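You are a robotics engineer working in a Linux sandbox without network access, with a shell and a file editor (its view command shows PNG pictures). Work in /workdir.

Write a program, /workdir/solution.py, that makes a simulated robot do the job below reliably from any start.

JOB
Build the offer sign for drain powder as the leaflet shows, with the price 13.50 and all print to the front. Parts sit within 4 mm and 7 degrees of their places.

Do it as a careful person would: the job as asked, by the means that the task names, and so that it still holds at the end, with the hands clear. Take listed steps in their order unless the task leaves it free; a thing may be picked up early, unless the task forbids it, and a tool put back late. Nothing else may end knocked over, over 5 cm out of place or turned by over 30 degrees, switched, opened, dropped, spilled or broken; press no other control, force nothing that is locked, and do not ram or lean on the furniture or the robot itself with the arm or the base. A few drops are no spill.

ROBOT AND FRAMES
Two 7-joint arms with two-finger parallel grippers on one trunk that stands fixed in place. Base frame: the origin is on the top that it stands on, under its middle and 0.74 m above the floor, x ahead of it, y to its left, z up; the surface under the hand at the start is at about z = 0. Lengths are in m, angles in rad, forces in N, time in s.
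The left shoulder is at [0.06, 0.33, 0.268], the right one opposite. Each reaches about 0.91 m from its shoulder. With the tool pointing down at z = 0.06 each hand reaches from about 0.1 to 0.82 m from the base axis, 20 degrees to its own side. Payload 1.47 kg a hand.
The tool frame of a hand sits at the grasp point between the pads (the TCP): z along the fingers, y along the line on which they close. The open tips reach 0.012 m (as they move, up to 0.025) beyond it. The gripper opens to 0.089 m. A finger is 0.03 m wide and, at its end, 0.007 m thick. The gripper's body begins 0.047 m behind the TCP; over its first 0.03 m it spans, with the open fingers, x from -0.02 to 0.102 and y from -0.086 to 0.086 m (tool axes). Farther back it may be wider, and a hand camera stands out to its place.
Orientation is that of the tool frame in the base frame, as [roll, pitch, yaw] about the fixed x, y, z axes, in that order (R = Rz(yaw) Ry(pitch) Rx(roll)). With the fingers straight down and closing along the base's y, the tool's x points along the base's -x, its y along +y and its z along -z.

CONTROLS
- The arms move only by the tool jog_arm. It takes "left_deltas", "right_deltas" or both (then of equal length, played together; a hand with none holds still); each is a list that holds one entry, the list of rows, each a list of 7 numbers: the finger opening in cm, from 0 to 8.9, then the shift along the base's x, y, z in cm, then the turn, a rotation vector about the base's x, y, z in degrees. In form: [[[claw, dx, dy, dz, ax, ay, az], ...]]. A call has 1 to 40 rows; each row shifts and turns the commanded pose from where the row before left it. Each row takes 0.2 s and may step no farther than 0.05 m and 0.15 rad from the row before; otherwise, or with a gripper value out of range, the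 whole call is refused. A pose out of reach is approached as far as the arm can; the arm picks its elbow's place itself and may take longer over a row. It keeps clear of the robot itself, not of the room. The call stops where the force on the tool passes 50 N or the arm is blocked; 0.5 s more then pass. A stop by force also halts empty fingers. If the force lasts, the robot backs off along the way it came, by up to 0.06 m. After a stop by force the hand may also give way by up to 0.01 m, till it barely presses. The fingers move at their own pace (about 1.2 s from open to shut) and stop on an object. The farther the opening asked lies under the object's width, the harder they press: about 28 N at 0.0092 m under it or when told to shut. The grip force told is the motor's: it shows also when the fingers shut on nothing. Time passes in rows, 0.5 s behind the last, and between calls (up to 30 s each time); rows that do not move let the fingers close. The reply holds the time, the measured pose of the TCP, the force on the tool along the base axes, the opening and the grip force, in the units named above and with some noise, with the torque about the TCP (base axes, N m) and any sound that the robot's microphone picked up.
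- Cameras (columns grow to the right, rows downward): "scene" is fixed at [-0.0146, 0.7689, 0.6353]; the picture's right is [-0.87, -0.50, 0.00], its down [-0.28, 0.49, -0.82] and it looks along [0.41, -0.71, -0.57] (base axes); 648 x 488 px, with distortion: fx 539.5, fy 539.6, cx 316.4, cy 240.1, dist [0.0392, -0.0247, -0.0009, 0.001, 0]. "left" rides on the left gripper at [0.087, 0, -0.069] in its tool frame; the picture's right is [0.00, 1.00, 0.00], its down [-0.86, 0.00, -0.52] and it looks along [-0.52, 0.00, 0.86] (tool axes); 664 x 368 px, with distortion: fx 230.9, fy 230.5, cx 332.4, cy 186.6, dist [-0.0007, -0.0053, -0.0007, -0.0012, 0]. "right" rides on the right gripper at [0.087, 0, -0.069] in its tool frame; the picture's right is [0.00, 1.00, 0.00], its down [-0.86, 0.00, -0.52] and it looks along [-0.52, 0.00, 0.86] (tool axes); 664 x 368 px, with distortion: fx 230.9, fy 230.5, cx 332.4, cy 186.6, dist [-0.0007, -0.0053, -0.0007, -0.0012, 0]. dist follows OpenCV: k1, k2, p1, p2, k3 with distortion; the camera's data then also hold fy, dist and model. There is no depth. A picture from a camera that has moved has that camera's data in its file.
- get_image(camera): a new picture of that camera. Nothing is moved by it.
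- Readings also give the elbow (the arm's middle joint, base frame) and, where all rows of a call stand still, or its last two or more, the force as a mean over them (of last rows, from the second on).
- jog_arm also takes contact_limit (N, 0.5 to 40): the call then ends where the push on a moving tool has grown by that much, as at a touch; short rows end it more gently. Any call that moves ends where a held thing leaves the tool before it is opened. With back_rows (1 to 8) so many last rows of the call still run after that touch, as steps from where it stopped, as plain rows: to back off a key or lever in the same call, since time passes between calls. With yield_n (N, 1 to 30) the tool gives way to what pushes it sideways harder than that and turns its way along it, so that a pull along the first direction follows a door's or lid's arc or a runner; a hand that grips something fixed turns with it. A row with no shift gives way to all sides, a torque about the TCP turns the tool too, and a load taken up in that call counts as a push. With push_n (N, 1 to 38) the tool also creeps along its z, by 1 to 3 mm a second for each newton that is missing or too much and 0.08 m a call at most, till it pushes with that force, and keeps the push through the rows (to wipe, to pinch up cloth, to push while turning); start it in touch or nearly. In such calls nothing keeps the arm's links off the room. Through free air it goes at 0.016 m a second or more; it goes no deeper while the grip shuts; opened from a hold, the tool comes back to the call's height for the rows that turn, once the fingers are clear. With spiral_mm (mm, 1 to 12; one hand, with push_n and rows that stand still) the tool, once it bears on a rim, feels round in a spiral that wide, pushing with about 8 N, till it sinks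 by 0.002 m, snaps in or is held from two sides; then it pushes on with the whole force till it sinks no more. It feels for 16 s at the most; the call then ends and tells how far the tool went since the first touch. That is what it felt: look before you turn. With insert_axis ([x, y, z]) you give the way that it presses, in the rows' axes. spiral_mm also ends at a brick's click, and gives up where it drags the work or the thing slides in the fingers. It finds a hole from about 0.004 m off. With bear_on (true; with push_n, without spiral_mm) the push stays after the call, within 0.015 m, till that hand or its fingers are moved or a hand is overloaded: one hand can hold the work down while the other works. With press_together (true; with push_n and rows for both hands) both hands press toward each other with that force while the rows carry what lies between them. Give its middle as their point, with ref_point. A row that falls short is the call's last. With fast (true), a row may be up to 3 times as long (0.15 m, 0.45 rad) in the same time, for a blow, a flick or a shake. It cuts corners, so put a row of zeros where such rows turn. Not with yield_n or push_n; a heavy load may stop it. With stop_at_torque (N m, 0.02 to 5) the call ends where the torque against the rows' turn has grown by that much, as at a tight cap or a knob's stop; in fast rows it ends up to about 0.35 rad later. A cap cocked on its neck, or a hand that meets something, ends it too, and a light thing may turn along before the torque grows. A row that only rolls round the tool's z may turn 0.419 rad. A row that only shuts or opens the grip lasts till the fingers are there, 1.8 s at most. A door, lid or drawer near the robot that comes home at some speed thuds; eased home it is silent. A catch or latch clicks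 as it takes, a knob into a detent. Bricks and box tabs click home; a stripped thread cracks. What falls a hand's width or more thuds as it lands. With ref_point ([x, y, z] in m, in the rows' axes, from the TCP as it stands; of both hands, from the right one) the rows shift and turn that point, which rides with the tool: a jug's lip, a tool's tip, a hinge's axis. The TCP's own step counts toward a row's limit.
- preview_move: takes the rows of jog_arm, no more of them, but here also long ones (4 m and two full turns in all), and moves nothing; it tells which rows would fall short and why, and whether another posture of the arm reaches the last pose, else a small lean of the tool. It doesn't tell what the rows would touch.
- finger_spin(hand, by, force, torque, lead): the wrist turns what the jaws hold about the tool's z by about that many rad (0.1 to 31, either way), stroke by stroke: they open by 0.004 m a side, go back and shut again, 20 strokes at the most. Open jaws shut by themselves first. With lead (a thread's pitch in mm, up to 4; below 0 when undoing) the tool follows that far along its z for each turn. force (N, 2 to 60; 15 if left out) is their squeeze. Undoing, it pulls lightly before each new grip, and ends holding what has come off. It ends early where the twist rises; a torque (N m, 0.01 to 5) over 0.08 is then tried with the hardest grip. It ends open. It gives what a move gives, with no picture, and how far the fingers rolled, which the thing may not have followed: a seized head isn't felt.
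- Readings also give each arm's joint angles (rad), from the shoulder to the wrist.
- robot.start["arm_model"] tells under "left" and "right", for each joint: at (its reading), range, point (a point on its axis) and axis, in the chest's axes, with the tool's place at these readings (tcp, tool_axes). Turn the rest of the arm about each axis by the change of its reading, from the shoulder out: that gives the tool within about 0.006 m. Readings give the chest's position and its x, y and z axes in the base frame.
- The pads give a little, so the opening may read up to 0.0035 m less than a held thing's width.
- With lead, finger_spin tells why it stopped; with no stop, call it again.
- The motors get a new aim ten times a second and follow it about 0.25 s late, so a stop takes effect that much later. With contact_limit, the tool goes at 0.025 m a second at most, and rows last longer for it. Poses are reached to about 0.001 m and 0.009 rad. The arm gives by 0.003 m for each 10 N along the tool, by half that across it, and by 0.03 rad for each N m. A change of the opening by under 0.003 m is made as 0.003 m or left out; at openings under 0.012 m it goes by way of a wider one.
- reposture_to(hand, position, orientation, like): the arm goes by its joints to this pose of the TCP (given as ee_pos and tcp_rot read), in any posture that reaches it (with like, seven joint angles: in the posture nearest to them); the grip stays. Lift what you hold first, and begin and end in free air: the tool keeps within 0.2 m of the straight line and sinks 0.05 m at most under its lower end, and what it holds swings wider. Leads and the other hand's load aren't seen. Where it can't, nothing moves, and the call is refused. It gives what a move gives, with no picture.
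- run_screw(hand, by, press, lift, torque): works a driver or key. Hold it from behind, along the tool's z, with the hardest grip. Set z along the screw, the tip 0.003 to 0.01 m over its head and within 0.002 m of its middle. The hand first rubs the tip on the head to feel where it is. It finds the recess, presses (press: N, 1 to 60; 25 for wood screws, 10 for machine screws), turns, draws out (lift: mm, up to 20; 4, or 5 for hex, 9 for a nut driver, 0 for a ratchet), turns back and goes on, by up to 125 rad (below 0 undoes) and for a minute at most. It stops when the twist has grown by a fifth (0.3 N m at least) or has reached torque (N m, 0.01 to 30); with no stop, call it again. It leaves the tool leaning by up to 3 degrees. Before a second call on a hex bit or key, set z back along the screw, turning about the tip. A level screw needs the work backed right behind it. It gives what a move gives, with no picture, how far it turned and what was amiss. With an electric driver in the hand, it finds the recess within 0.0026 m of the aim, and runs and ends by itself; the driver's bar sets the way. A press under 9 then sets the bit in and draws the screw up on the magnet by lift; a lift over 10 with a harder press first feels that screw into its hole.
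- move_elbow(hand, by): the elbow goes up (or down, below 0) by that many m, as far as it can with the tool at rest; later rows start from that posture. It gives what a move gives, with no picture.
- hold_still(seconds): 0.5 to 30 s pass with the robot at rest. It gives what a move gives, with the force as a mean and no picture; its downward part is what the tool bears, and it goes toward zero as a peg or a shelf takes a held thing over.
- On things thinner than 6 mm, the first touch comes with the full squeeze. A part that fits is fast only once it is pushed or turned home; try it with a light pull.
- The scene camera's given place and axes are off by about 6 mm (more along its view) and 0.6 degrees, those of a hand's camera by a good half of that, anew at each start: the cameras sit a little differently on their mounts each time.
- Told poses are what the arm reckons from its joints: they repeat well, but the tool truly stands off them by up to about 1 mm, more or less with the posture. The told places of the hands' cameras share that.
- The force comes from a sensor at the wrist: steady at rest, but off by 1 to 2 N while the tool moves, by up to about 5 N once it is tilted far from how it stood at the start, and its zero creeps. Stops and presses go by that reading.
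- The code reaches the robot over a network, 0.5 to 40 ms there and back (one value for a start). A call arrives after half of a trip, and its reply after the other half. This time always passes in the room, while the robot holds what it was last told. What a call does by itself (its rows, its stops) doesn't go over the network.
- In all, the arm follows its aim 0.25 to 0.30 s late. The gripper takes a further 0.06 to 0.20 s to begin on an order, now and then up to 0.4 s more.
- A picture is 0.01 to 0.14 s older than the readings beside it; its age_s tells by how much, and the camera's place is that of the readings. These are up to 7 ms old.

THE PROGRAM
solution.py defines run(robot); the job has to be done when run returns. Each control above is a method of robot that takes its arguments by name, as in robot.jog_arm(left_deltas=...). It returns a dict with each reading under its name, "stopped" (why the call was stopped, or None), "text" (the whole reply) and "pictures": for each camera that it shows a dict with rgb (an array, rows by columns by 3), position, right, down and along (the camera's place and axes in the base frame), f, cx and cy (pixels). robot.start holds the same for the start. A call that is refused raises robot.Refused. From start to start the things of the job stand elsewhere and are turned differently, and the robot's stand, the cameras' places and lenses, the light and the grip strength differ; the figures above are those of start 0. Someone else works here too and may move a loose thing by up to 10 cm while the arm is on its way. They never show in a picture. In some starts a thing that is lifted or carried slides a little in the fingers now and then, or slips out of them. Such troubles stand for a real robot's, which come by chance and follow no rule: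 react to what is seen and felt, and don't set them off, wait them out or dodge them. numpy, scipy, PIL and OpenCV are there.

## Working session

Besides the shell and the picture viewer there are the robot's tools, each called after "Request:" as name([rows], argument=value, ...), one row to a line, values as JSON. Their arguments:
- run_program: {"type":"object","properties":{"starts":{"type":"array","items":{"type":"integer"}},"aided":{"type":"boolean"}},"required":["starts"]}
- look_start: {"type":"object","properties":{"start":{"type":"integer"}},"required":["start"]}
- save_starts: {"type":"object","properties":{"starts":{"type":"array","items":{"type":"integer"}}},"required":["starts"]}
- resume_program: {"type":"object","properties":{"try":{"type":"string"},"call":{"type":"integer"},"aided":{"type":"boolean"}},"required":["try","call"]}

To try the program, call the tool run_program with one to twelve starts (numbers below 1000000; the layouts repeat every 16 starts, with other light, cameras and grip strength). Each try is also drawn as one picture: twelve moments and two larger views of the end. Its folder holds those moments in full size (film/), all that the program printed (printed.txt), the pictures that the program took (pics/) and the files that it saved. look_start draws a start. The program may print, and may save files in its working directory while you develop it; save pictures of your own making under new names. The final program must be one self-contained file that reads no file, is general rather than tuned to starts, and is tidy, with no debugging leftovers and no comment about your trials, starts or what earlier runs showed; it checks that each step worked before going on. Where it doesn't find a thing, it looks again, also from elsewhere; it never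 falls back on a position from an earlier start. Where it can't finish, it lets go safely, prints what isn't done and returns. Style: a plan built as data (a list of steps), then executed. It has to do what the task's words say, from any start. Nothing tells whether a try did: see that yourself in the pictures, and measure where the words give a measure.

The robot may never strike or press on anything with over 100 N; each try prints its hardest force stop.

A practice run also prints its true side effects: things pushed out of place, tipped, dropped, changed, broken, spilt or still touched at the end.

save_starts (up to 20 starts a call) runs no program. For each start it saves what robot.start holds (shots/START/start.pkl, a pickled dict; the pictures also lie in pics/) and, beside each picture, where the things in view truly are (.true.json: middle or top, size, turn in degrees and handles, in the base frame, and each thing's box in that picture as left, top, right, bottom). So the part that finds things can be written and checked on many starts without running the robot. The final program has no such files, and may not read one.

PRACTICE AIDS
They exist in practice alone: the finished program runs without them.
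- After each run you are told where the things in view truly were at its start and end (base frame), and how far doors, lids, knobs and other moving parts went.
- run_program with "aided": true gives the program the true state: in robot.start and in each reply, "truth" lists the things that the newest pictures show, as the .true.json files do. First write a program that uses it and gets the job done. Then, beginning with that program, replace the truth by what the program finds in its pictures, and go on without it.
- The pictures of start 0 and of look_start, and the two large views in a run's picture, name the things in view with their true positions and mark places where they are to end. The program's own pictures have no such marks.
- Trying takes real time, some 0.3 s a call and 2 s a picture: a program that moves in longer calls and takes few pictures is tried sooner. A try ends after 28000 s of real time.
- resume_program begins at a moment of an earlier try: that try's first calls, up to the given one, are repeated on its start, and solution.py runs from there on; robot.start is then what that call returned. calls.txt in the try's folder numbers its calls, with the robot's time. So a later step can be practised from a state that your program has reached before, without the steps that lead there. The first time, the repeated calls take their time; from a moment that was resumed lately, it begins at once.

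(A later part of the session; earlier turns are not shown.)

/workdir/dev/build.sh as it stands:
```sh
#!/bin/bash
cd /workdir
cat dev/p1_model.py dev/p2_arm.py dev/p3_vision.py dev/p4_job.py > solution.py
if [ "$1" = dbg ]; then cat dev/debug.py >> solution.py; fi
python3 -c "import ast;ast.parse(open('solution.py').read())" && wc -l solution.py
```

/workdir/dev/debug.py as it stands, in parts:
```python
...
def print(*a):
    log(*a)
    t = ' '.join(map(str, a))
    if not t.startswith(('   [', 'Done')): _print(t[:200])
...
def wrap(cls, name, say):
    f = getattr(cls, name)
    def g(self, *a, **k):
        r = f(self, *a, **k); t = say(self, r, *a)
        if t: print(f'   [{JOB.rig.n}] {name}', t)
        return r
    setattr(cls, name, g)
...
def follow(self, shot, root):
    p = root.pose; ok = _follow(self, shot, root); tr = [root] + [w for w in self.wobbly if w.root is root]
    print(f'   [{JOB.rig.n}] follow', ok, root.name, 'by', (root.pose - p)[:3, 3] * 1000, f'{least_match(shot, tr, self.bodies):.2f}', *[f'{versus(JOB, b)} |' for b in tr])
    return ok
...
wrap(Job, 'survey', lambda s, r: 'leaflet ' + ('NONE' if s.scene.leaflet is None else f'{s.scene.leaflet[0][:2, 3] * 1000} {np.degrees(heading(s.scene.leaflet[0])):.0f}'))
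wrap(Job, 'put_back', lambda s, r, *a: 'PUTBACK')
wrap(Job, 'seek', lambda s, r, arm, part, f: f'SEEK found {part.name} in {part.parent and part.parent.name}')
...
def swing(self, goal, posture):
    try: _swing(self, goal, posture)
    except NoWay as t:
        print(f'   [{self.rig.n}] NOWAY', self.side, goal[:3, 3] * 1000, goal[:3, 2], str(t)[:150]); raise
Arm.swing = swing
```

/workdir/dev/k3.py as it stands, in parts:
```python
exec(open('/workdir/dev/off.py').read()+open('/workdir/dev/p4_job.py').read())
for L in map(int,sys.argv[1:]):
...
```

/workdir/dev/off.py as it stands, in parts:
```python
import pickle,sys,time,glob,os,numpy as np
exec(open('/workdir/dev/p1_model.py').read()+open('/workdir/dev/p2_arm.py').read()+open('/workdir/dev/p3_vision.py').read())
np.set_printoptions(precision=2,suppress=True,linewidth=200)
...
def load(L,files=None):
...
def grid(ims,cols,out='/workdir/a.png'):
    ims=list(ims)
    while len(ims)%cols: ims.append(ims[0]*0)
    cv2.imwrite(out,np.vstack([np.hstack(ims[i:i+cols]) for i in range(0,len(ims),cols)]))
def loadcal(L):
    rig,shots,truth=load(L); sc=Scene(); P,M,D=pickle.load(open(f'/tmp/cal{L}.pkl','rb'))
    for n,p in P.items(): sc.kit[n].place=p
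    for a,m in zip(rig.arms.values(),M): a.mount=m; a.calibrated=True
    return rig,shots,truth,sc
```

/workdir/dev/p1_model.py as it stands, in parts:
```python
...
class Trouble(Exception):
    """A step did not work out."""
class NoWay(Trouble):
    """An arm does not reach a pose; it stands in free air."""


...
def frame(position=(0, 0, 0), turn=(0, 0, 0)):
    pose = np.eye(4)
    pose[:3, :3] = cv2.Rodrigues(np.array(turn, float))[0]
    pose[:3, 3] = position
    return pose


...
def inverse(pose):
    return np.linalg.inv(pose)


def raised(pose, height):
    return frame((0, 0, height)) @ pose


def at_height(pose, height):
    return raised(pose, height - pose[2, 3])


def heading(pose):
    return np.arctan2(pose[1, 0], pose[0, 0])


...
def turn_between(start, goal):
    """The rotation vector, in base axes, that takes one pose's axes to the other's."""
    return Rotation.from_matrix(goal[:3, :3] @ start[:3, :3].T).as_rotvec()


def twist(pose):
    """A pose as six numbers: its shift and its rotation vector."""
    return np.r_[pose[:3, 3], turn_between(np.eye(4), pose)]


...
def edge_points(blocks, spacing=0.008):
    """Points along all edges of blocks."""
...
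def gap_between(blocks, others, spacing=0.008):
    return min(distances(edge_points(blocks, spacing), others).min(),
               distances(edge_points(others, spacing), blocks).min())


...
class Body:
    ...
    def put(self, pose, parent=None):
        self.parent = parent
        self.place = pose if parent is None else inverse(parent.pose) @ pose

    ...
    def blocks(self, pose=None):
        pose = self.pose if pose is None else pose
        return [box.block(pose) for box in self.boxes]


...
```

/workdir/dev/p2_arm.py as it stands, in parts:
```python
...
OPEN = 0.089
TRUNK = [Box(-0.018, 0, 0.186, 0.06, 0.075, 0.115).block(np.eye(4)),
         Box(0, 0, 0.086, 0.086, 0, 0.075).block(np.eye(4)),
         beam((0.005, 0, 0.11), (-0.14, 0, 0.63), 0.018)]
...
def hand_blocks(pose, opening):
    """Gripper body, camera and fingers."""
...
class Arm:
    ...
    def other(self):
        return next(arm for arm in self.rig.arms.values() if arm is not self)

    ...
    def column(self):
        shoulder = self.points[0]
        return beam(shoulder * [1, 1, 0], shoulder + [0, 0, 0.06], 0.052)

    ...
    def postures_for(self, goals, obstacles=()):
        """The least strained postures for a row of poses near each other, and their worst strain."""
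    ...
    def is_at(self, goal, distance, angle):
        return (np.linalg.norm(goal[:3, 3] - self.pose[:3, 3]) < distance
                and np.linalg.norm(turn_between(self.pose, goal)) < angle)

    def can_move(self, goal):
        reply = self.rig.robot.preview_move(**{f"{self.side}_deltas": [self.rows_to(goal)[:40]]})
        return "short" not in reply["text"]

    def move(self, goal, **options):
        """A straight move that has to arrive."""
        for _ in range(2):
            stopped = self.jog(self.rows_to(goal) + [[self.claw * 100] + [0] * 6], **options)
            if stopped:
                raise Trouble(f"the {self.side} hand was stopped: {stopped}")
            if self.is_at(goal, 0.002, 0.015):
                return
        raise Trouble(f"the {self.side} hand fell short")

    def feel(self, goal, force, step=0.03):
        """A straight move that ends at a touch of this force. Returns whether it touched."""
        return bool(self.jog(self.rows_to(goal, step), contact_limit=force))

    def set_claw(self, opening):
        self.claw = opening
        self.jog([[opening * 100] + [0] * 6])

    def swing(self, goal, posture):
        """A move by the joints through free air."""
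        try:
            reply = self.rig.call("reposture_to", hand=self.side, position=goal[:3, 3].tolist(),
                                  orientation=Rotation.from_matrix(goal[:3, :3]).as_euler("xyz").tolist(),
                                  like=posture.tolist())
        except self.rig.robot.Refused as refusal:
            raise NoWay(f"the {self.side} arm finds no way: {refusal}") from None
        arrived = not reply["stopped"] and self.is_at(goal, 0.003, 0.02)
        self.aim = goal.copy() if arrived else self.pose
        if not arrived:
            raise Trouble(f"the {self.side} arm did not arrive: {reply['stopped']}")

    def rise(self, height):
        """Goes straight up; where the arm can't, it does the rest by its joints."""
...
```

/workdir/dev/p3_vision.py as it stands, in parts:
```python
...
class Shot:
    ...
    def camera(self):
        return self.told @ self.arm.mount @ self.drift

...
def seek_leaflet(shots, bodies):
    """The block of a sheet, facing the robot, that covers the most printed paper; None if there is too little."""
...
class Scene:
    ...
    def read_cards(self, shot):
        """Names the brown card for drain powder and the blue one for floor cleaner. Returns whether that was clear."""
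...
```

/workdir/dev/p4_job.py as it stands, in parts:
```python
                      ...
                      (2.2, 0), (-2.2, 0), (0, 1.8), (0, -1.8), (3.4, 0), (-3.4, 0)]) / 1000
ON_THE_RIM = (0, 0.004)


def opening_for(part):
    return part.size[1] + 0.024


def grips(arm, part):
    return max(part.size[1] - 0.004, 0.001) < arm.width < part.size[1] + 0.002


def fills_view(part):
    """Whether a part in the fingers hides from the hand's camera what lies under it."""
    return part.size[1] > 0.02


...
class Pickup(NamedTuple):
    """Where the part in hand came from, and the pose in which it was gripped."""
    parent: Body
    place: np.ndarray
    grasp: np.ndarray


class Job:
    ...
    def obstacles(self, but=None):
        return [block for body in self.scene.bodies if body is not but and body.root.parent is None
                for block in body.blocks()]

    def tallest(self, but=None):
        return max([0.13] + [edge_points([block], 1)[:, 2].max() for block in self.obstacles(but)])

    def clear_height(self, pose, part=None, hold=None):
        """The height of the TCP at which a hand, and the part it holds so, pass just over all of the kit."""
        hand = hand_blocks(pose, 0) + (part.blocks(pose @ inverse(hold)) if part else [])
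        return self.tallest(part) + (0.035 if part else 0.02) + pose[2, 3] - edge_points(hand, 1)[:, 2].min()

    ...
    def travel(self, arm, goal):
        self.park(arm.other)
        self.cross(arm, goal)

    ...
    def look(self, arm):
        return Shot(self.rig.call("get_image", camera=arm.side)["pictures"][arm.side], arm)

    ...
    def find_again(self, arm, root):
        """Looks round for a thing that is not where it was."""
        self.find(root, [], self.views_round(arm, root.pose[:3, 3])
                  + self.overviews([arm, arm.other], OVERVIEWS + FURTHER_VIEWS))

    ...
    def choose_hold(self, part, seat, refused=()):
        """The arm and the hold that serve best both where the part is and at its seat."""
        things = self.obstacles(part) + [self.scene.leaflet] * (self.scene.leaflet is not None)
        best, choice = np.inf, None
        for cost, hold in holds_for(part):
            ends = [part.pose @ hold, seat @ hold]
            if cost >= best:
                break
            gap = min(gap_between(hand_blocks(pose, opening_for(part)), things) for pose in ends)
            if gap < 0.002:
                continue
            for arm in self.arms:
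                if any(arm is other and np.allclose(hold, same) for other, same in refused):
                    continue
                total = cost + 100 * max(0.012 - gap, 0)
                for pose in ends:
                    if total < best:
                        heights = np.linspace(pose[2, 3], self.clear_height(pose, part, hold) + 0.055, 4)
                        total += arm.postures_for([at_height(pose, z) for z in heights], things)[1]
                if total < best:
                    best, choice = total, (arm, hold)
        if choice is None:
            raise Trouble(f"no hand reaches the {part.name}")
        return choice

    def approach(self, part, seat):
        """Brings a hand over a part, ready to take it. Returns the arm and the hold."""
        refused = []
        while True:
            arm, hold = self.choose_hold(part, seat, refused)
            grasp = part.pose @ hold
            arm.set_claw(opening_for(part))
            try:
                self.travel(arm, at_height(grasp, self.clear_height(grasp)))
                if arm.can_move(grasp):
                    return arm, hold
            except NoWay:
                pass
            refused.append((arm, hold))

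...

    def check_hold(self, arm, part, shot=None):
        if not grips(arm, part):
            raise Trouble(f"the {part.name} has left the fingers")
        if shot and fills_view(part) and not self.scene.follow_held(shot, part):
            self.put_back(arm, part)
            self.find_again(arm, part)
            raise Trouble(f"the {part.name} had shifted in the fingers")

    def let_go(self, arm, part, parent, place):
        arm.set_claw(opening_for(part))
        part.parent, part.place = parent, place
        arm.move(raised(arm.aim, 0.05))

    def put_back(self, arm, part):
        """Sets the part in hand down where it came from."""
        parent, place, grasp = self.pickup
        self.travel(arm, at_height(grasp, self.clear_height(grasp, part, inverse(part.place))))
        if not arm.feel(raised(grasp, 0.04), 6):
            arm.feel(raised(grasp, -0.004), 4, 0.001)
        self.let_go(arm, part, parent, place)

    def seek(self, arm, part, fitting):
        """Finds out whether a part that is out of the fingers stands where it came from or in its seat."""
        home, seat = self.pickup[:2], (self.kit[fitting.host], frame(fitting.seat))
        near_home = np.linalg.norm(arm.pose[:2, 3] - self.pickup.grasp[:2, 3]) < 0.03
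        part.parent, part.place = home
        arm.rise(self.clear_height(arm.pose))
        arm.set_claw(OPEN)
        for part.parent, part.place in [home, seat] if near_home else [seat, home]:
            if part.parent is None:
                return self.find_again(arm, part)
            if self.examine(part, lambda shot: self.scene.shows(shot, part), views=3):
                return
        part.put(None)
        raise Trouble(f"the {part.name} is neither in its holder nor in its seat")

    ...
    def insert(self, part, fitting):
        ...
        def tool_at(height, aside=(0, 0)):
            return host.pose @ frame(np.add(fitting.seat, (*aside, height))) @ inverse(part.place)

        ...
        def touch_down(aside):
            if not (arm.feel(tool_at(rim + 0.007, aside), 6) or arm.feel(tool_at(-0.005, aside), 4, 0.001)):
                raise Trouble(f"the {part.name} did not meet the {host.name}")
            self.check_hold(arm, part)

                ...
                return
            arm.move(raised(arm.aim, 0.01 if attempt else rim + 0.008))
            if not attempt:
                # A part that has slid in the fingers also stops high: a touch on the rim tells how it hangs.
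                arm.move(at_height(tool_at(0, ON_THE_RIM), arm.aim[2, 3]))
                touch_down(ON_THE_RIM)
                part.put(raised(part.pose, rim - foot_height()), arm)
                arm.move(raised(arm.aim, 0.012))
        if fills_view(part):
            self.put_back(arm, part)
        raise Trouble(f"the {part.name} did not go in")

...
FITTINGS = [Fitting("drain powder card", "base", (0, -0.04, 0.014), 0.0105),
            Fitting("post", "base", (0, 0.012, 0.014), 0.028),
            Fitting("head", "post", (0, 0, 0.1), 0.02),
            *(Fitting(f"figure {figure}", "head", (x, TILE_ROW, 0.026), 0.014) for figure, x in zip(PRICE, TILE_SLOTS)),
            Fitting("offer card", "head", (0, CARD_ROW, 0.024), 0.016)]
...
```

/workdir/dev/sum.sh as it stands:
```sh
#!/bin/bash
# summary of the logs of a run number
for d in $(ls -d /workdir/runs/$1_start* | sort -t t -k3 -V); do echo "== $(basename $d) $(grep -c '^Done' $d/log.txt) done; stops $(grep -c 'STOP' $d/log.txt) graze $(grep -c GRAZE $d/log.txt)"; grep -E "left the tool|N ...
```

View /workdir/a.png

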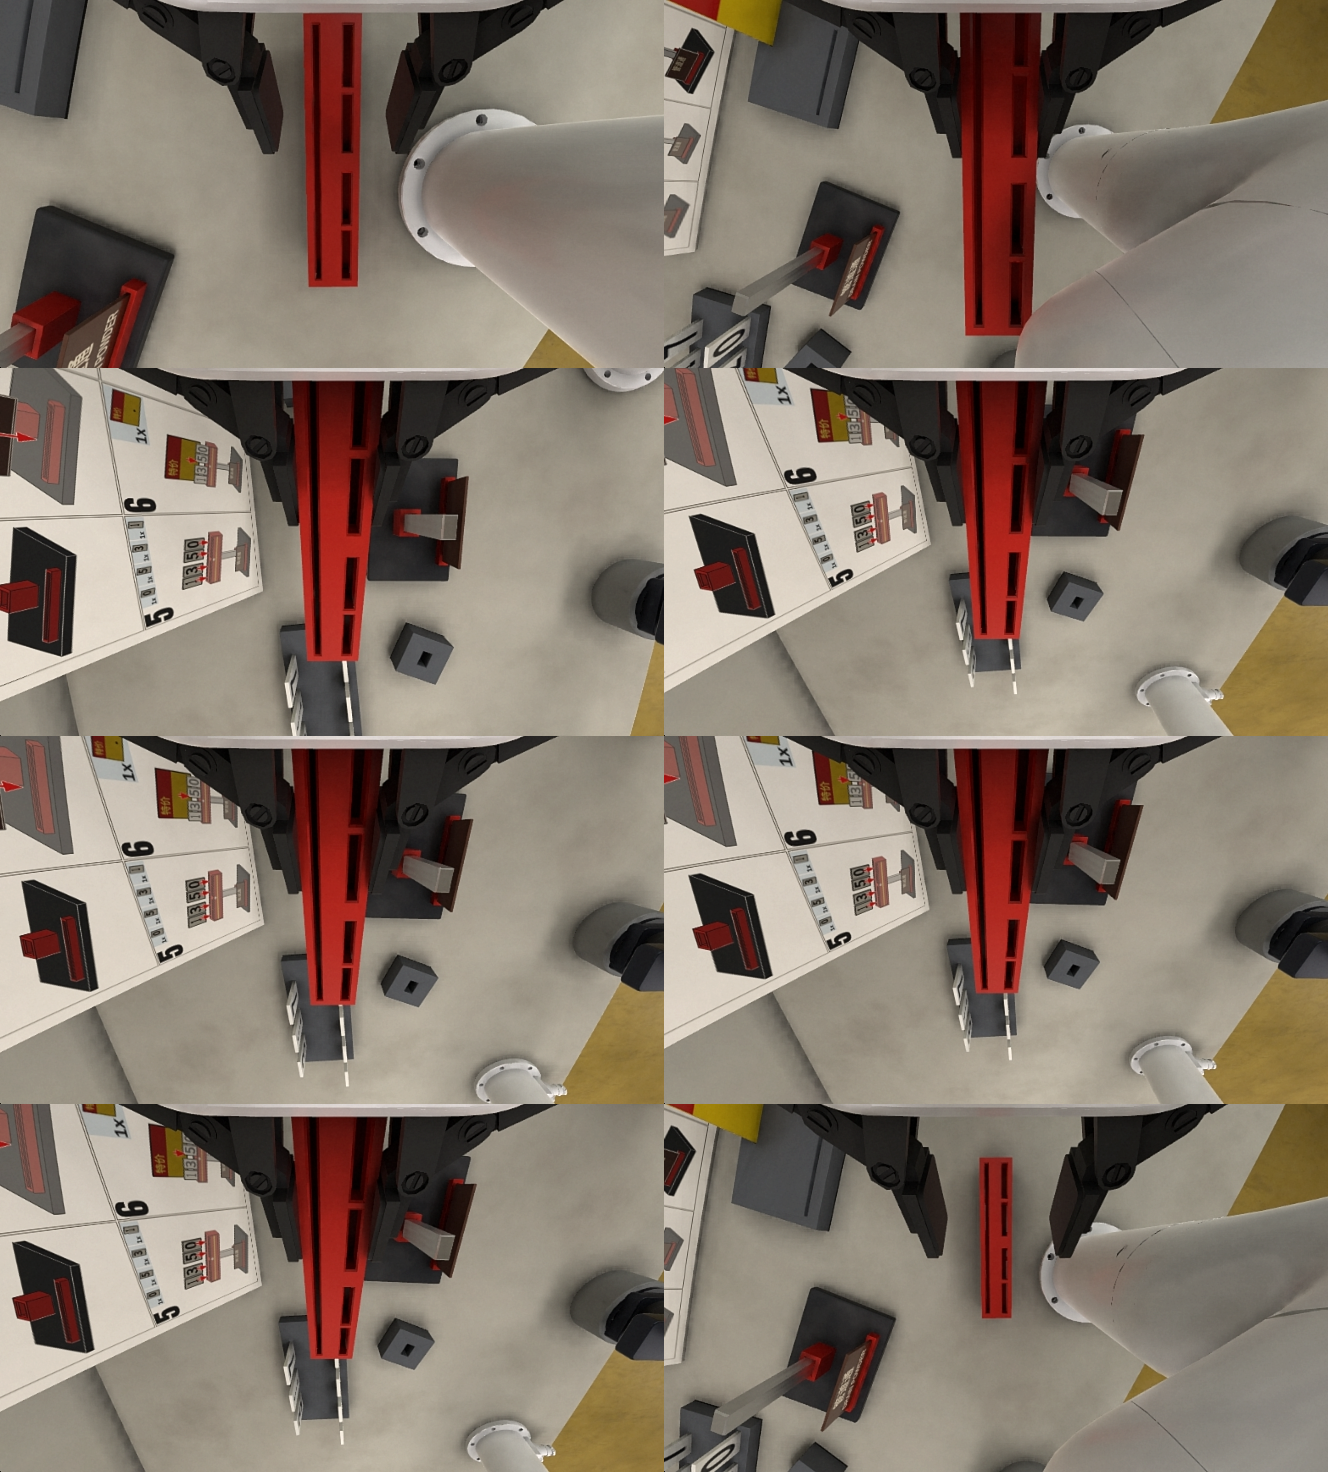

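```bash
cd /workdir && grep -A75 "Done: fit the head" runs/024_start4/log.txt | grep -v "follow True" | cut -c1-200 | sed 's/jog_arm STOP stopped in//; s/the force on the tool changed by as much as//'
```

```text
Done: fit the head.
   [201] choose_hold figure 1 left shift 0 pitch 0 x -1
   [220] held figure 1 err [-0.2 -0.7  3. ] yaw 0.3 tilt 0 w 0.005
   [223] held figure 1 err [-0.3 -0.4  2.9] yaw 0.3 tilt 0 w 0.005
   [226]  row 24 (left hand):   [-1.3  1.   1.3] [323.4 162.7 201.4] w 0.005 t 335.6
   [226] insert [-0.   0.8  0.5] t 335.6
   [229] shows True figure 1 0.91 figure 1 err [-0.  -0.9  0.9] yaw 0.0 tilt 0
Done: fit the figure 1.
   [229] choose_hold figure 3 left shift 0 pitch 0 x -1
   [248] held figure 3 err [-0.1  0.1 -1. ] yaw -0.1 tilt 0 w 0.005
   [251] held figure 3 err [ 0.  -0.7 -0.2] yaw -0.1 tilt 0 w 0.005
   [254]  row 26 (left hand):   [-1.2  0.7  0.7] [323.4 123.2 199.6] w 0.005 t 378.5
   [254] insert [ 0.3  0.6 -1.7] t 378.5
   [257] shows True figure 3 0.95 figure 3 err [-0.5 -1.6  1.9] yaw 0.0 tilt 3
Done: fit the figure 3.
   [257] choose_hold figure 5 left shift 0 pitch 0 x -1
   [278] held figure 5 err [-0.6 -0.3  0.2] yaw 0.1 tilt 1 w 0.005
   [281] held figure 5 err [-0.1 -0.5 -0.1] yaw 0.1 tilt 1 w 0.005
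While fitting the figure 5: the figure 5 did not meet the head.
   [289] held figure 5 err [-0.5  0.5  3.4] yaw -0.3 tilt 1 w 0.005
   [292] held figure 5 err [0.2 0.2 2.9] yaw 0.2 tilt 0 w 0.005
   [295]  row 23 (left hand):   [-1.2  0.5  1.1] [323.4  76.8 202.9] w 0.005 t 442.0
   [295] insert [0.  0.5 1.8] t 442.0
   [298] shows True figure 5 0.98 figure 5 err [-0.1  1.1  1.1] yaw 0.2 tilt 0
Done: fit the figure 5.
   [298] choose_hold figure 0 left shift 0 pitch 0 x -1
   [317] held figure 0 err [ 0.   0.6 -0.7] yaw 0.1 tilt 1 w 0.005
   [320] held figure 0 err [-0.2 -0.5 -1.1] yaw 0.2 tilt 0 w 0.005
While fitting the figure 0: the figure 0 did not meet the head.
   [328] held figure 0 err [-0.5  0.2 -0.7] yaw 0.2 tilt 1 w 0.005
   [331] held figure 0 err [-0.6 -0.4 -0.3] yaw 0.2 tilt 1 w 0.005
While fitting the figure 0: the figure 0 did not meet the head.
   [339] held figure 0 err [-0.5  0.4 -0.8] yaw 0.2 tilt 1 w 0.005
   [342] held figure 0 err [-0.5  0.3  2.2] yaw -0.3 tilt 1 w 0.005
   [345]  row 25 (left hand):   [-1.  -0.2  2.3] [324.   34.7 199.3] w 0.005 t 518.6
   [345] insert [1.  0.2 0.9] t 518.6
   [348] shows True figure 0 0.89 figure 0 err [ 0.4 -0.6 -0.5] yaw 0.6 tilt 0
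Done: fit the figure 0.
   [348] choose_hold offer card right shift 0 pitch 0 x -1
   [376] held offer card err [ 0.3 -2.2  5.5] yaw -0.5 tilt 2 w 0.0026
   [379] held offer card err [ 0.3 -3.1  5.8] yaw -0.5 tilt 2 w 0.0026
   [382]  row 23 (right hand):  [ 0.5 -1.2  1.5] [341.5  94.4 262.5] w 0.0026 t 576.8
   [382] insert [0.8 0.8 4.6] t 576.8
   [385] shows True offer card 0.52 offer card err [ 1.4 -3.3  0.6] yaw -0.1 tilt 2
Done: fit the offer card.
```

```bash
cd /workdir && ls runs/024_start4/*.pkl | tail -3; cat > dev/fin.py <<'E'
import sys,pickle,glob,numpy as np
np.set_printoptions(precision=1, suppress=True, linewidth=200)
W={'drain powder card':(0,-40,40),'sign post':(0,12,74),'sign head':(0,12,134),'figure one tile':(-62.7,2.7,173),'figure three tile':(-24,2.7,173),'figure five tile':(24,2.7,173),'figure zero tile':(62.7,2.7,173),'offer card':(0,21.8,200.5)}
for d in sys.argv[1:]:
    T={}
    for f in sorted(glob.glob(d+'/s*.pkl'))[-8:]:
        T.update({t['name']:t for t in pickle.load(open(f,'rb'))['state'].get('truth',[])})
    if 'sign base' not in T: print(d,'no truth'); continue
    b=T['sign base']; y=np.radians(b['yaw']); y=y if np.sin(y)<0 else y+np.pi
    R=np.array([[np.cos(y),np.sin(y),0],[-np.sin(y),np.cos(y),0],[0,0,1]])
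    print(d, *[f"{n.split()[-2 if 'tile' in n or 'card' in n else -1]} {R@(np.array(T[n]['centre'])-[*b['centre'][:2],0])*1000-w} {T[n]['tilt']}°|".replace('. ',' ') for n,w in W.items() if n in T])
E
python3 dev/fin.py runs/024_start4; python3 -c "
import pickle,glob
f=sorted(glob.glob('/workdir/runs/024_start4/s*.pkl'))[-1]
for t in pickle.load(open(f,'rb'))['state']['truth']: print({k:v for k,v in t.items() if k not in ('box',)})"
```

```text
runs/024_start4/s379.pkl
runs/024_start4/s385.pkl
runs/024_start4/s401.pkl
runs/024_start4 powder [-0  0  0.] 0°| post [0 0 0.] 0°| head [0 0 0.] 0°| one [-0.3  0.3  0 ] 0°| three [0  0.3 0 ] 0°| five [0  0.3 0 ] 0°| zero [0.3 0.3 0 ] 0°| offer [ 0  -1.8  0.5] 2°|
{'name': 'sign post', 'centre': [0.332, 0.1, 0.074], 'size': [0.02, 0.012, 0.12], 'yaw': 90.0, 'tilt': 0, 'foot_top_z': [0.014, 0.134]}
{'name': 'sign head', 'centre': [0.332, 0.1, 0.134], 'size': [0.172, 0.034, 0.04], 'yaw': -90.0, 'tilt': 0, 'foot_top_z': [0.114, 0.154]}
{'name': 'figure one tile', 'centre': [0.323, 0.163, 0.173], 'size': [0.034, 0.005, 0.066], 'yaw': -90.0, 'tilt': 0, 'foot_top_z': [0.14, 0.206]}
{'name': 'figure three tile', 'centre': [0.323, 0.124, 0.173], 'size': [0.034, 0.005, 0.066], 'yaw': -90.0, 'tilt': 0, 'foot_top_z': [0.14, 0.206]}
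{'name': 'figure five tile', 'centre': [0.323, 0.076, 0.173], 'size': [0.034, 0.005, 0.066], 'yaw': -90.0, 'tilt': 0, 'foot_top_z': [0.14, 0.206]}
{'name': 'figure zero tile', 'centre': [0.323, 0.037, 0.173], 'size': [0.034, 0.005, 0.066], 'yaw': -90.0, 'tilt': 0, 'foot_top_z': [0.14, 0.206]}
{'name': 'offer card', 'centre': [0.34, 0.1, 0.201], 'size': [0.16, 0.003, 0.125], 'yaw': -90.0, 'tilt': 2, 'foot_top_z': [0.138, 0.263]}
{'name': 'drain powder card', 'centre': [0.28, 0.1, 0.04], 'size': [0.1, 0.003, 0.052], 'yaw': -90.0, 'tilt': 0, 'foot_top_z': [0.014, 0.066]}
{'name': 'post holder', 'centre': [0.198, 0.133, 0.015], 'size': [0.06, 0.06, 0.03], 'yaw': -128.0, 'tilt': 0, 'foot_top_z': [0.0, 0.03]}
{'name': 'sign base', 'centre': [0.32, 0.1, 0.021], 'size': [0.16, 0.11, 0.042], 'yaw': -90.0, 'tilt': 0, 'foot_top_z': [0.0, 0.042]}
{'name': 'figure two tile', 'centre': [0.366, 0.323, 0.038], 'size': [0.034, 0.005, 0.066], 'yaw': -94.0, 'tilt': 0, 'foot_top_z': [0.005, 0.071]}
{'name': 'figure seven tile', 'centre': [0.434, 0.291, 0.038], 'size': [0.034, 0.005, 0.066], 'yaw': -94.0, 'tilt': 0, 'foot_top_z': [0.005, 0.071]}
{'name': 'figure eight tile', 'centre': [0.37, 0.377, 0.038], 'size': [0.034, 0.005, 0.066], 'yaw': -94.0, 'tilt': 0, 'foot_top_z': [0.005, 0.071]}
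```

```bash
cd /workdir && python3 - <<'E'
import re
p='dev/p4_job.py'; s=open(p).read()
def rep(a,b):
    global s
    assert s.count(a)==1,(s.count(a),a); s=s.replace(a,b)
rep('''    """Where the part in hand came from, and the pose in which it was gripped."""
    parent: Body
    place: np.ndarray
    grasp: np.ndarray
''','''    """Where the part in hand came from, and the tool's pose in its frame as it was gripped."""
    parent: Body
    place: np.ndarray
    hold: np.ndarray

    @property
    def pose(self):
        return self.place if self.parent is None else self.parent.pose @ self.place
''')
rep('''    def tallest(self''','''    def surroundings(self, part):
        return self.obstacles(part) + [self.scene.leaflet] * (self.scene.leaflet is not None)

    def tallest(self''')
rep('''        things = self.obstacles(part) + [self.scene.leaflet] * (self.scene.leaflet is not None)
        best, choice''','''        things = self.surroundings(part)
        best, choice''')
a=s.index('    def approach(self'); b=s.index('    def check_hold(self')
s=s[:a]+'''    def approach(self, arm, part, hold):
        """Brings the open fingers round a part, looking on the way whether it is still there."""
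        grasp, root = part.pose @ hold, part.root
        arm.set_claw(opening_for(part))
        self.travel(arm, at_height(grasp, self.clear_height(grasp)))
        if not arm.can_move(grasp):
            raise NoWay(f"the {arm.side} hand does not get down to the {part.name}")
        for lift in (0.04, 0):
            if not self.scene.follow(self.look(arm), root):
                self.find_again(arm, root)
                raise Trouble(f"the {root.name} was not where it had been")
            goal = raised(part.pose @ hold, lift)
            arm.move(at_height(goal, arm.aim[2, 3]))
            arm.move(goal, contact_limit=6)

    def take(self, part, seat):
        """Picks a part up and lifts it clear."""
        refused = []
        while True:
            arm, hold = self.choose_hold(part, seat, refused)
            try:
                self.approach(arm, part, hold)
                break
            except NoWay:
                refused.append((arm, hold))
        arm.set_claw(0)
        if not grips(arm, part):
            arm.set_claw(max(opening_for(part), arm.width + 0.01))
            self.find_again(arm, part.root)
            raise Trouble(f"the fingers did not close on the {part.name}")
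        self.pickup = Pickup(part.parent, part.place, hold)
        off = twist(hold @ inverse(arm.pose) @ part.pose) * (1, 0, 1, 0, 1, 0)
        part.put(arm.pose @ inverse(hold) @ frame(off[:3], off[3:]), arm)
        arm.move(raised(arm.aim, 0.035), contact_limit=12)
        arm.rise(self.clear_height(arm.aim, part, hold))
        self.check_hold(arm, part, self.look(arm) if fills_view(part) else None)

'''+s[b:]
rep('''            self.put_back(arm, part)
            self.find_again(arm, part)
            raise''','''            self.set_down(arm, part)
            self.find_again(arm, part)
            raise''')
a=s.index('    def put_back(self'); b=s.index('    def seek(self')
s=s[:a]+'''    def free_spot(self, arm, part):
        """The nearest place on the table in easy reach, with room for the part in hand and for the hand."""
        things = [*self.surroundings(part), *TRUNK, arm.other.column()]
        spots = sorted(FREE_SPOTS, key=lambda spot: np.linalg.norm(spot - arm.pose[:2, 3]))
        for turn, spot in itertools.product((0, np.pi / 2), spots):
            pose = frame((*spot, 0), (0, 0, heading(part.pose) + turn))
            grasp = pose @ self.pickup.hold
            if (0.25 < np.linalg.norm(spot - arm.points[0, :2]) < 0.55
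                    and gap_between(part.blocks(pose) + hand_blocks(grasp, OPEN), things, 0.02) > 0.025
                    and np.isfinite(arm.postures_for([grasp, raised(grasp, 0.12), raised(grasp, 0.24)], things)[1])):
                return pose
        return self.pickup.place

    def set_down(self, arm, part):
        """Sets the part in hand back in its holder or, if it has none, on a free spot."""
        if self.pickup.parent is None:
            self.pickup = self.pickup._replace(place=self.free_spot(arm, part))
        grasp = self.pickup.pose @ self.pickup.hold
        self.travel(arm, at_height(grasp, self.clear_height(grasp, part, inverse(part.place))))
        arm.feel(raised(grasp, 0.04), 8)
        arm.feel(raised(grasp, -0.006), 8, 0.0012)
        self.let_go(arm, part, self.pickup.parent, self.pickup.place)

'''+s[b:]
rep("self.pickup.grasp[:2, 3]) < 0.03","(self.pickup.pose @ self.pickup.hold)[:2, 3]) < 0.03")
rep("arm.feel(tool_at(-0.005, aside), 4, 0.001)","arm.feel(tool_at(-0.01, aside), 4, 0.0012)")
rep('''        if fills_view(part):
            self.put_back(arm, part)
        raise''','''        if fills_view(part):
            self.set_down(arm, part)
        raise''')
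rep('''            self.put_back(arm, part)
        self.park''','''            self.set_down(arm, part)
        self.park''')
rep('''ON_THE_RIM = (0, 0.004)
''','''ON_THE_RIM = (0, 0.004)
FREE_SPOTS = np.mgrid[0.16:0.45:0.04, -0.48:0.49:0.04].reshape(2, -1).T
''')
open(p,'w').write(s)

p='dev/p2_arm.py'; s=open(p).read()
rep('raise Trouble(f"the {self.side} hand fell short")','raise NoWay(f"the {self.side} hand fell short")')
rep('''        arrived = not reply["stopped"] and self.is_at(goal, 0.003, 0.02)
        self.aim = goal.copy() if arrived else self.pose
        if not arrived:
            raise Trouble(f"the {self.side} arm did not arrive: {reply['stopped']}")
''','''        self.aim = goal.copy() if self.is_at(goal, 0.003, 0.02) else self.pose
        if reply["stopped"]:
            raise Trouble(f"the {self.side} arm was stopped: {reply['stopped']}")
        if not self.is_at(goal, 0.025, 0.15):
            raise NoWay(f"the {self.side} arm did not arrive")
''')
rep('''"""An arm does not reach a pose; it stands in free air."""''','''"""An arm does not reach a pose."""''') if False else None
open(p,'w').write(s)
p='dev/p1_model.py'; s=open(p).read()
rep('''An arm does not reach a pose; it stands in free air.''','''An arm does not reach a pose.''')
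open(p,'w').write(s)
p='dev/debug.py'; s=open(p).read()
rep("wrap(Job, 'put_back', lambda s, r, *a: 'PUTBACK')","wrap(Job, 'set_down', lambda s, r, *a: f'PUTBACK {s.pickup.pose[:2, 3] * 1000}')")
rep('''str(t)[:150]); raise
''','''str(t)[:150], self.pose[:3, 3] * 1000); raise
    if not self.is_at(goal, 0.003, 0.02): print(f'   [{self.rig.n}] INEXACT', self.side, goal[:3, 3] * 1000, self.pose[:3, 3] * 1000, np.degrees(turn_between(self.pose, goal)), self.rig.state['text'][:200])
''')
open(p,'w').write(s)
E
sed -i 's/left the tool|NOWAY/left the tool|INEXACT|NOWAY/' dev/sum.sh; cat dev/k3.py; cat dev/off.py
```

```text
exec(open('/workdir/dev/off.py').read()+open('/workdir/dev/p4_job.py').read())
for L in map(int,sys.argv[1:]):
    rig,shots,truth,sc=loadcal(L); job=Job.__new__(Job); job.rig,job.scene,job.kit,job.arms=rig,sc,sc.kit,list(rig.arms.values())
    t0=time.time(); sc.leaflet=seek_leaflet([s for s in shots.values() if s.camera[0,2]>.4 and s.camera[2,3]>.4],sc.bodies); assert sc.leaflet
    out=[sum(sc.read_cards(s) for s in shots.values()), [b.place[0,3] for n,b in sc.kit.items() if n.startswith('drain')]]
    for k,d in enumerate('5820317'): sc.rename(sc.kit[f'tile {k}'],f'figure {d}')
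    out.append(next((i for i,(a,p) in enumerate(job.front_views(sc.kit["figure holder"],.03)) if np.isfinite(a.postures_for([p])[1])),None))
    for f in FITTINGS:
        part,host=sc.kit[f.part],sc.kit[f.host]
        try:
            arm,hold=job.choose_hold(part,host.pose@frame(f.seat))
            st=[arm.postures_for([p])[1] for p in (part.pose@hold,host.pose@frame(f.seat)@hold)]
            out.append(f"{arm.side[0]}{'+' if hold[0,0]<0 else '-'} s{hold[0,3]*1000:.0f} p{np.degrees(np.arccos(-hold[2,2])):.0f} {st[0]:.1f}/{st[1]:.1f}")
        except Trouble: out.append('NONE')
        part.parent,part.place=host,frame(f.seat)
    out.append(next((i for i,(a,p) in enumerate(job.front_views(sc.kit['base'],.15)) if np.isfinite(a.postures_for([p])[1])),None))
    print(L,f'{time.time()-t0:.0f}s',*out,sep=' | ')
import pickle,sys,time,glob,os,numpy as np
exec(open('/workdir/dev/p1_model.py').read()+open('/workdir/dev/p2_arm.py').read()+open('/workdir/dev/p3_vision.py').read())
np.set_printoptions(precision=2,suppress=True,linewidth=200)
class R: pass
NAMES={'sign base':'base','sign head':'head','card holder':'card holder','figure holder':'figure holder','post holder':'post holder'}
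def load(L,files=None):
    files=files or [f'/workdir/data/{L}/{s}{k}.pkl' for s in('right','left') for k in range(5)]
    rig=None; shots={}; truth={}
    for f in files:
        d=pickle.load(open(f,'rb'))
        if rig is None: r=R(); r.start=d['state']; rig=Rig(r)
        rig.state=d['state']; n=os.path.basename(f)[:-4]
        shots[n]=Shot(d['pic'],rig.arms['right' if 'right' in n else 'left'])
        truth.update({t['name']:t for t in d['state'].get('truth',[])})
    return rig,shots,truth
def true_pose(t): return frame((*t['centre'][:2],0),(0,0,np.radians(t['yaw'])))
def err(b,t):
    return np.r_[(b.pose[:2,3]-t['centre'][:2])*1000,(np.degrees(heading(b.pose))-t['yaw']+180)%360-180]
def overlay(shot,traced,bodies,sc=2,reach=1.5,robot=False):
    im=cv2.resize((255*(shot.lens['rgb'][:,:,::-1]/255.)**.7).astype(np.uint8),None,fx=sc,fy=sc,interpolation=cv2.INTER_CUBIC)
    if robot:
        for p,h in shot.robot:
            for e in Body('x',[Box(0,0,*(2*h[:2]),-h[2],h[2])]).edges:
                px,dp=shot.project(apply(p,np.linspace(e[0],e[1],30)))
                for a in px[dp>.01]: cv2.circle(im,tuple(np.round((a+.5)*sc-.5).astype(int)),0,(255,255,0),-1)
    for b in traced:
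        t=trace(shot,b,bodies,reach); q=shot.project(apply(shot.pose_of(b),t.points))[0]
        for a,e,s in zip(q,t.errors(),t.strengths): cv2.circle(im,tuple(np.round((a+.5)*sc-.5).astype(int)),1,(0,255,0) if abs(e)<.5 and s>0 else (255,0,255),-1)
    return im[::-1,::-1].copy()
def grid(ims,cols,out='/workdir/a.png'):
    ims=list(ims)
    while len(ims)%cols: ims.append(ims[0]*0)
    cv2.imwrite(out,np.vstack([np.hstack(ims[i:i+cols]) for i in range(0,len(ims),cols)]))
def loadcal(L):
    rig,shots,truth=load(L); sc=Scene(); P,M,D=pickle.load(open(f'/tmp/cal{L}.pkl','rb'))
    for n,p in P.items(): sc.kit[n].place=p
    for a,m in zip(rig.arms.values(),M): a.mount=m; a.calibrated=True
    return rig,shots,truth,sc
```

```bash
cd /workdir && cat > dev/k4.py <<'E'
exec(open('/workdir/dev/off.py').read()+open('/workdir/dev/p4_job.py').read())
ims=[]
for L in map(int,sys.argv[1:]):
    rig,shots,truth,sc=loadcal(L); job=Job.__new__(Job); job.rig,job.scene,job.kit,job.arms=rig,sc,sc.kit,list(rig.arms.values())
    sc.leaflet=seek_leaflet([s for s in shots.values() if s.camera[0,2]>.4 and s.camera[2,3]>.4],sc.bodies)
    sum(sc.read_cards(s) for s in shots.values())
    for f in FITTINGS[:2]: sc.kit[f.part].parent,sc.kit[f.part].place=sc.kit[f.host],frame(f.seat)
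    head=sc.kit['head']; seat=sc.kit['post'].pose@frame(FITTINGS[2].seat); home=head.pose
    arm,hold=job.choose_hold(head,seat); job.pickup=Pickup(None,head.place,hold)
    im=np.full((260,420,3),255,np.uint8)
    def dr(blocks,c):
        for p in edge_points(blocks,.003): cv2.circle(im,(int(210-p[1]*300),int(230-p[0]*300)),0,c,-1)
    dr(job.surroundings(None)+TRUNK[:2]+[a.column() for a in job.arms],(0,0,0))
    out=[]
    for where,c in ((raised(home,.18),(0,0,255)),(seat@frame((0,.09,.07)),(255,0,0))):
        tool=where@hold
        rig.state=dict(rig.state); rig.state[f'{arm.side}_ee_pos']=tool[:3,3]; rig.state[f'{arm.side}_tcp_rot']=Rotation.from_matrix(tool[:3,:3]).as_euler('xyz')
        head.put(where,arm); t0=time.time(); spot=job.free_spot(arm,head); dt=time.time()-t0
        head.put(spot); dr(head.blocks(),c); a2,h2=job.choose_hold(head,seat)
        out.append(f"{spot[:2,3]} {'HOME' if spot is job.pickup.place else ''} {dt:.1f}s {a2.side[0]} s{h2[0,3]*1000:.0f} p{np.degrees(np.arccos(-h2[2,2])):.0f}")
    print(L,arm.side,f'{hold[0,3]*1000:.0f}',*out,sep=' | '); cv2.putText(im,str(L),(5,20),0,.6,(0,0,0)); ims.append(im)
grid(ims,4)
E
ls /tmp/cal*.pkl | wc -l; OMP_NUM_THREADS=1 python3 dev/k4.py $(seq 0 15)
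```

```text
16
0 | left | 0 | [ 0.16 -0.12]  0.1s l s0 p0 | [ 0.28 -0.16]  0.2s l s0 p0
1 | left | 0 | [ 0.16 -0.16]  0.1s l s0 p0 | [0.44 0.24]  0.1s l s0 p0
2 | left | -30 | [0.2  0.08]  0.1s r s0 p0 | [0.24 0.12]  0.2s r s0 p0
3 | left | 0 | [ 0.16 -0.16]  0.1s l s0 p0 | [0.28 0.12]  0.2s r s0 p0
4 | left | 12 | [ 0.16 -0.16]  0.1s l s0 p0 | [ 0.28 -0.12]  0.2s r s0 p0
5 | left | 0 | [0.2  0.08]  0.2s r s0 p0 | [ 0.16 -0.2 ]  0.2s l s0 p15
6 | left | 0 | [ 0.16 -0.2 ]  0.1s l s0 p15 | [ 0.2  -0.16]  0.3s l s0 p0
7 | left | 0 | [0.44 0.  ]  0.2s l s0 p0 | [ 0.44 -0.04]  0.1s r s0 p0
8 | left | 0 | [ 0.16 -0.12]  0.1s l s0 p0 | [ 0.16 -0.16]  0.3s l s0 p0
9 | left | 0 | [ 0.16 -0.12]  0.1s l s0 p0 | [0.44 0.12]  0.1s r s0 p0
10 | left | 0 | [ 0.2 -0.2]  0.1s l s0 p0 | [ 0.2  -0.12]  0.2s l s0 p0
11 | left | 0 | [0.44 0.08]  0.2s l s0 p0 | [0.44 0.12]  0.2s r s0 p0
12 | left | 0 | [ 0.16 -0.16]  0.1s l s0 p0 | [ 0.28 -0.12]  0.2s r s0 p0
13 | right | 0 | [0.16 0.08]  0.3s r s0 p0 | [0.2  0.08]  0.3s r s0 p0
14 | left | 0 | [ 0.2  -0.16]  0.1s l s0 p0 | [0.44 0.2 ]  0.1s r s0 p0
15 | right | 30 | [ 0.28 -0.48]  0.1s r s0 p0 | [ 0.32 -0.48]  0.4s r s0 p0
```

View /workdir/a.png

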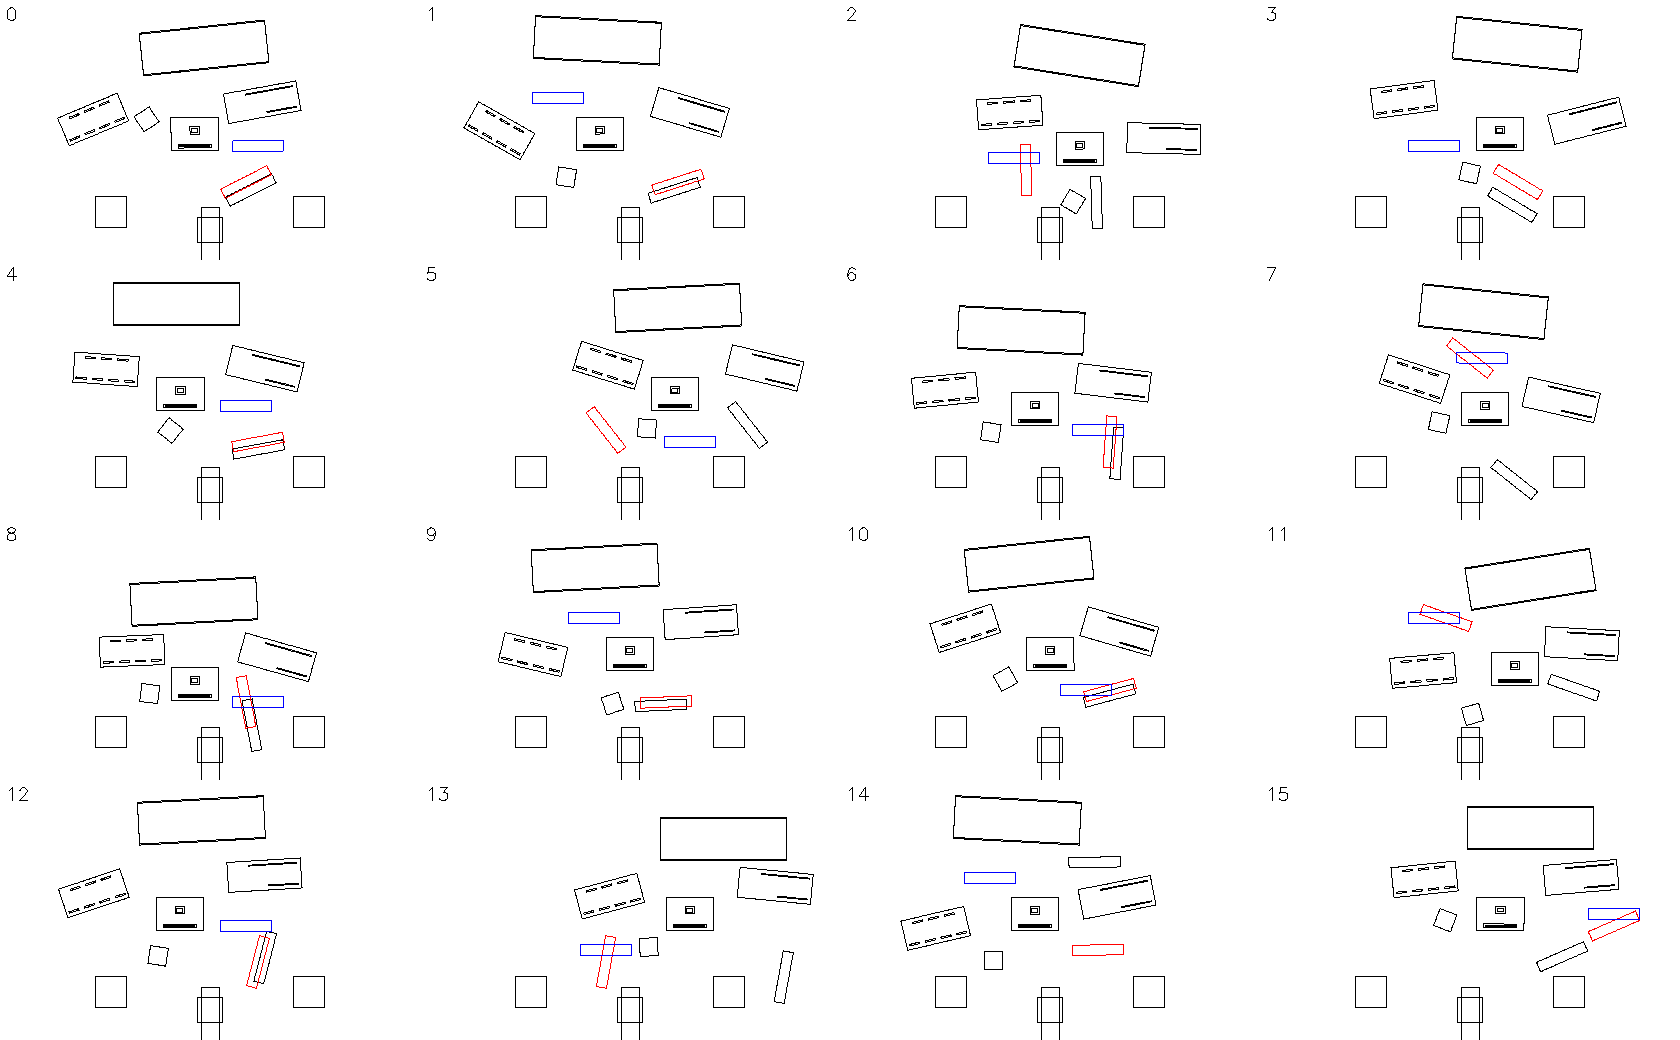

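```bash
cd /workdir && sed -i 's/np.mgrid\[0.16:0.45:0.04, -0.48:0.49:0.04\]/np.mgrid[0.16:0.39:0.02, -0.44:0.45:0.02]/' dev/p4_job.py && OMP_NUM_THREADS=1 python3 dev/k4.py 1 7 9 11 14 15; dev/build.sh dbg
```

```text
1 | left | 0 | [ 0.16 -0.14]  0.1s l s0 p0 | [ 0.22 -0.02]  0.5s r s0 p0
7 | left | 0 | [0.32 0.38]  0.8s l s0 p0 | [ 0.16 -0.18]  0.6s l s0 p15
9 | left | 0 | [ 0.16 -0.1 ]  0.1s l s0 p0 | [ 0.22 -0.12]  0.5s l s0 p0
11 | left | 0 | [0.38 0.3 ]  0.7s l s0 p0 | [ 0.38 -0.02]  0.2s r s0 p0
14 | left | 0 | [ 0.22 -0.14]  0.3s l s0 p0 | [ 0.22 -0.08]  0.5s l s0 p0
15 | right | 30 | [0.16 0.14]  0.7s r s0 p0 | [ 0.3  -0.42]  0.9s r s0 p0
1508 solution.py
```

Request:
run_program(starts=[15,6], aided=true)

```text
start 15: the program ran to its end; ended at 604 s after 409 calls; force stops 0; side effects: none; picture: runs/025_start15/film.png
truly, at the start (base frame, m): sign post middle [0.298, 0.084, 0.066], turned -111.0 degrees; sign head middle [0.177, -0.307, 0.02], turned -66.0 degrees; figure one tile middle [0.469, 0.156, 0.038], turned -84.0 degrees; figure three tile middle [0.463, 0.21, 0.038], turned -84.0 degrees; figure five tile middle [0.391, 0.229, 0.038], turned -84.0 degrees; figure zero tile middle [0.408, 0.068, 0.038], turned -84.0 degrees; offer card middle [0.479, -0.396, 0.067], turned -85.0 degrees; drain powder card middle [0.402, -0.312, 0.036], turned -85.0 degrees; figure eight tile middle [0.397, 0.176, 0.038], turned -84.0 degrees; figure seven tile middle [0.475, 0.103, 0.038], turned -84.0 degrees; figure two tile middle [0.402, 0.122, 0.038], turned -84.0 degrees; figure holder middle [0.434, 0.152, 0.009], turned -84.0 degrees; leaflet middle [0.627, -0.208, 0.133], turned -87.0 degrees; sign base middle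 [0.32, -0.1, 0.021], turned -90.0 degrees; card holder middle [0.442, -0.369, 0.011], turned -85.0 degrees; post holder middle [0.298, 0.084, 0.015], turned -111.0 degrees
truly, at the end (base frame, m): sign post middle [0.332, -0.1, 0.074], turned -90.0 degrees; sign head middle [0.332, -0.1, 0.134], turned -90.0 degrees; figure one tile middle [0.322, -0.037, 0.173], turned -90.0 degrees; figure three tile middle [0.323, -0.076, 0.173], turned -90.0 degrees; figure five tile middle [0.323, -0.124, 0.173], turned -90.0 degrees; figure zero tile middle [0.323, -0.163, 0.173], turned -90.0 degrees; offer card middle [0.339, -0.1, 0.2], turned -90.0 degrees; drain powder card middle [0.28, -0.1, 0.04], turned -90.0 degrees
While fitting the head: the head was not where it had been.
While fitting the figure 1: the figure holder was not where it had been.

start 6: the program ran to its end; ended at 549 s after 371 calls; force stops 0; side effects: none; picture: runs/025_start6/film.png
truly, at the start (base frame, m): sign post middle [0.192, 0.199, 0.066], turned -99.0 degrees; sign head middle [0.121, -0.222, 0.02], turned 176.0 degrees; figure one tile middle [0.368, 0.354, 0.038], turned -85.0 degrees; figure three tile middle [0.363, 0.408, 0.038], turned -85.0 degrees; figure five tile middle [0.29, 0.428, 0.038], turned -85.0 degrees; figure zero tile middle [0.306, 0.267, 0.038], turned -85.0 degrees; offer card middle [0.387, -0.244, 0.067], turned -97.0 degrees; drain powder card middle [0.329, -0.146, 0.036], turned -97.0 degrees; leaflet middle [0.553, 0.093, 0.133], turned -94.0 degrees; figure eight tile middle [0.296, 0.374, 0.038], turned -85.0 degrees; sign base middle [0.27, 0.05, 0.021], turned -90.0 degrees; figure holder middle [0.333, 0.351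, 0.009], turned -85.0 degrees; figure two tile middle [0.301, 0.321, 0.038], turned -85.0 degrees; figure seven tile middle [0.373, 0.3, 0.038], turned -85.0 degrees; post holder middle [0.192, 0.199, 0.015], turned -99.0 degrees; card holder middle [0.356, -0.21, 0.011], turned -97.0 degrees
truly, at the end (base frame, m): sign post middle [0.282, 0.05, 0.074], turned 90.0 degrees; sign head middle [0.282, 0.05, 0.134], turned -90.0 degrees; figure one tile middle [0.273, 0.112, 0.173], turned -90.0 degrees; figure three tile middle [0.273, 0.074, 0.173], turned -90.0 degrees; figure five tile middle [0.273, 0.026, 0.173], turned -90.0 degrees; figure zero tile middle [0.273, -0.014, 0.173], turned -90.0 degrees; offer card middle [0.289, 0.049, 0.2], turned -90.0 degrees; drain powder card middle [0.23, 0.05, 0.04], turned -90.0 degrees
While fitting the figure 1: the figure holder was not where it had been.
```

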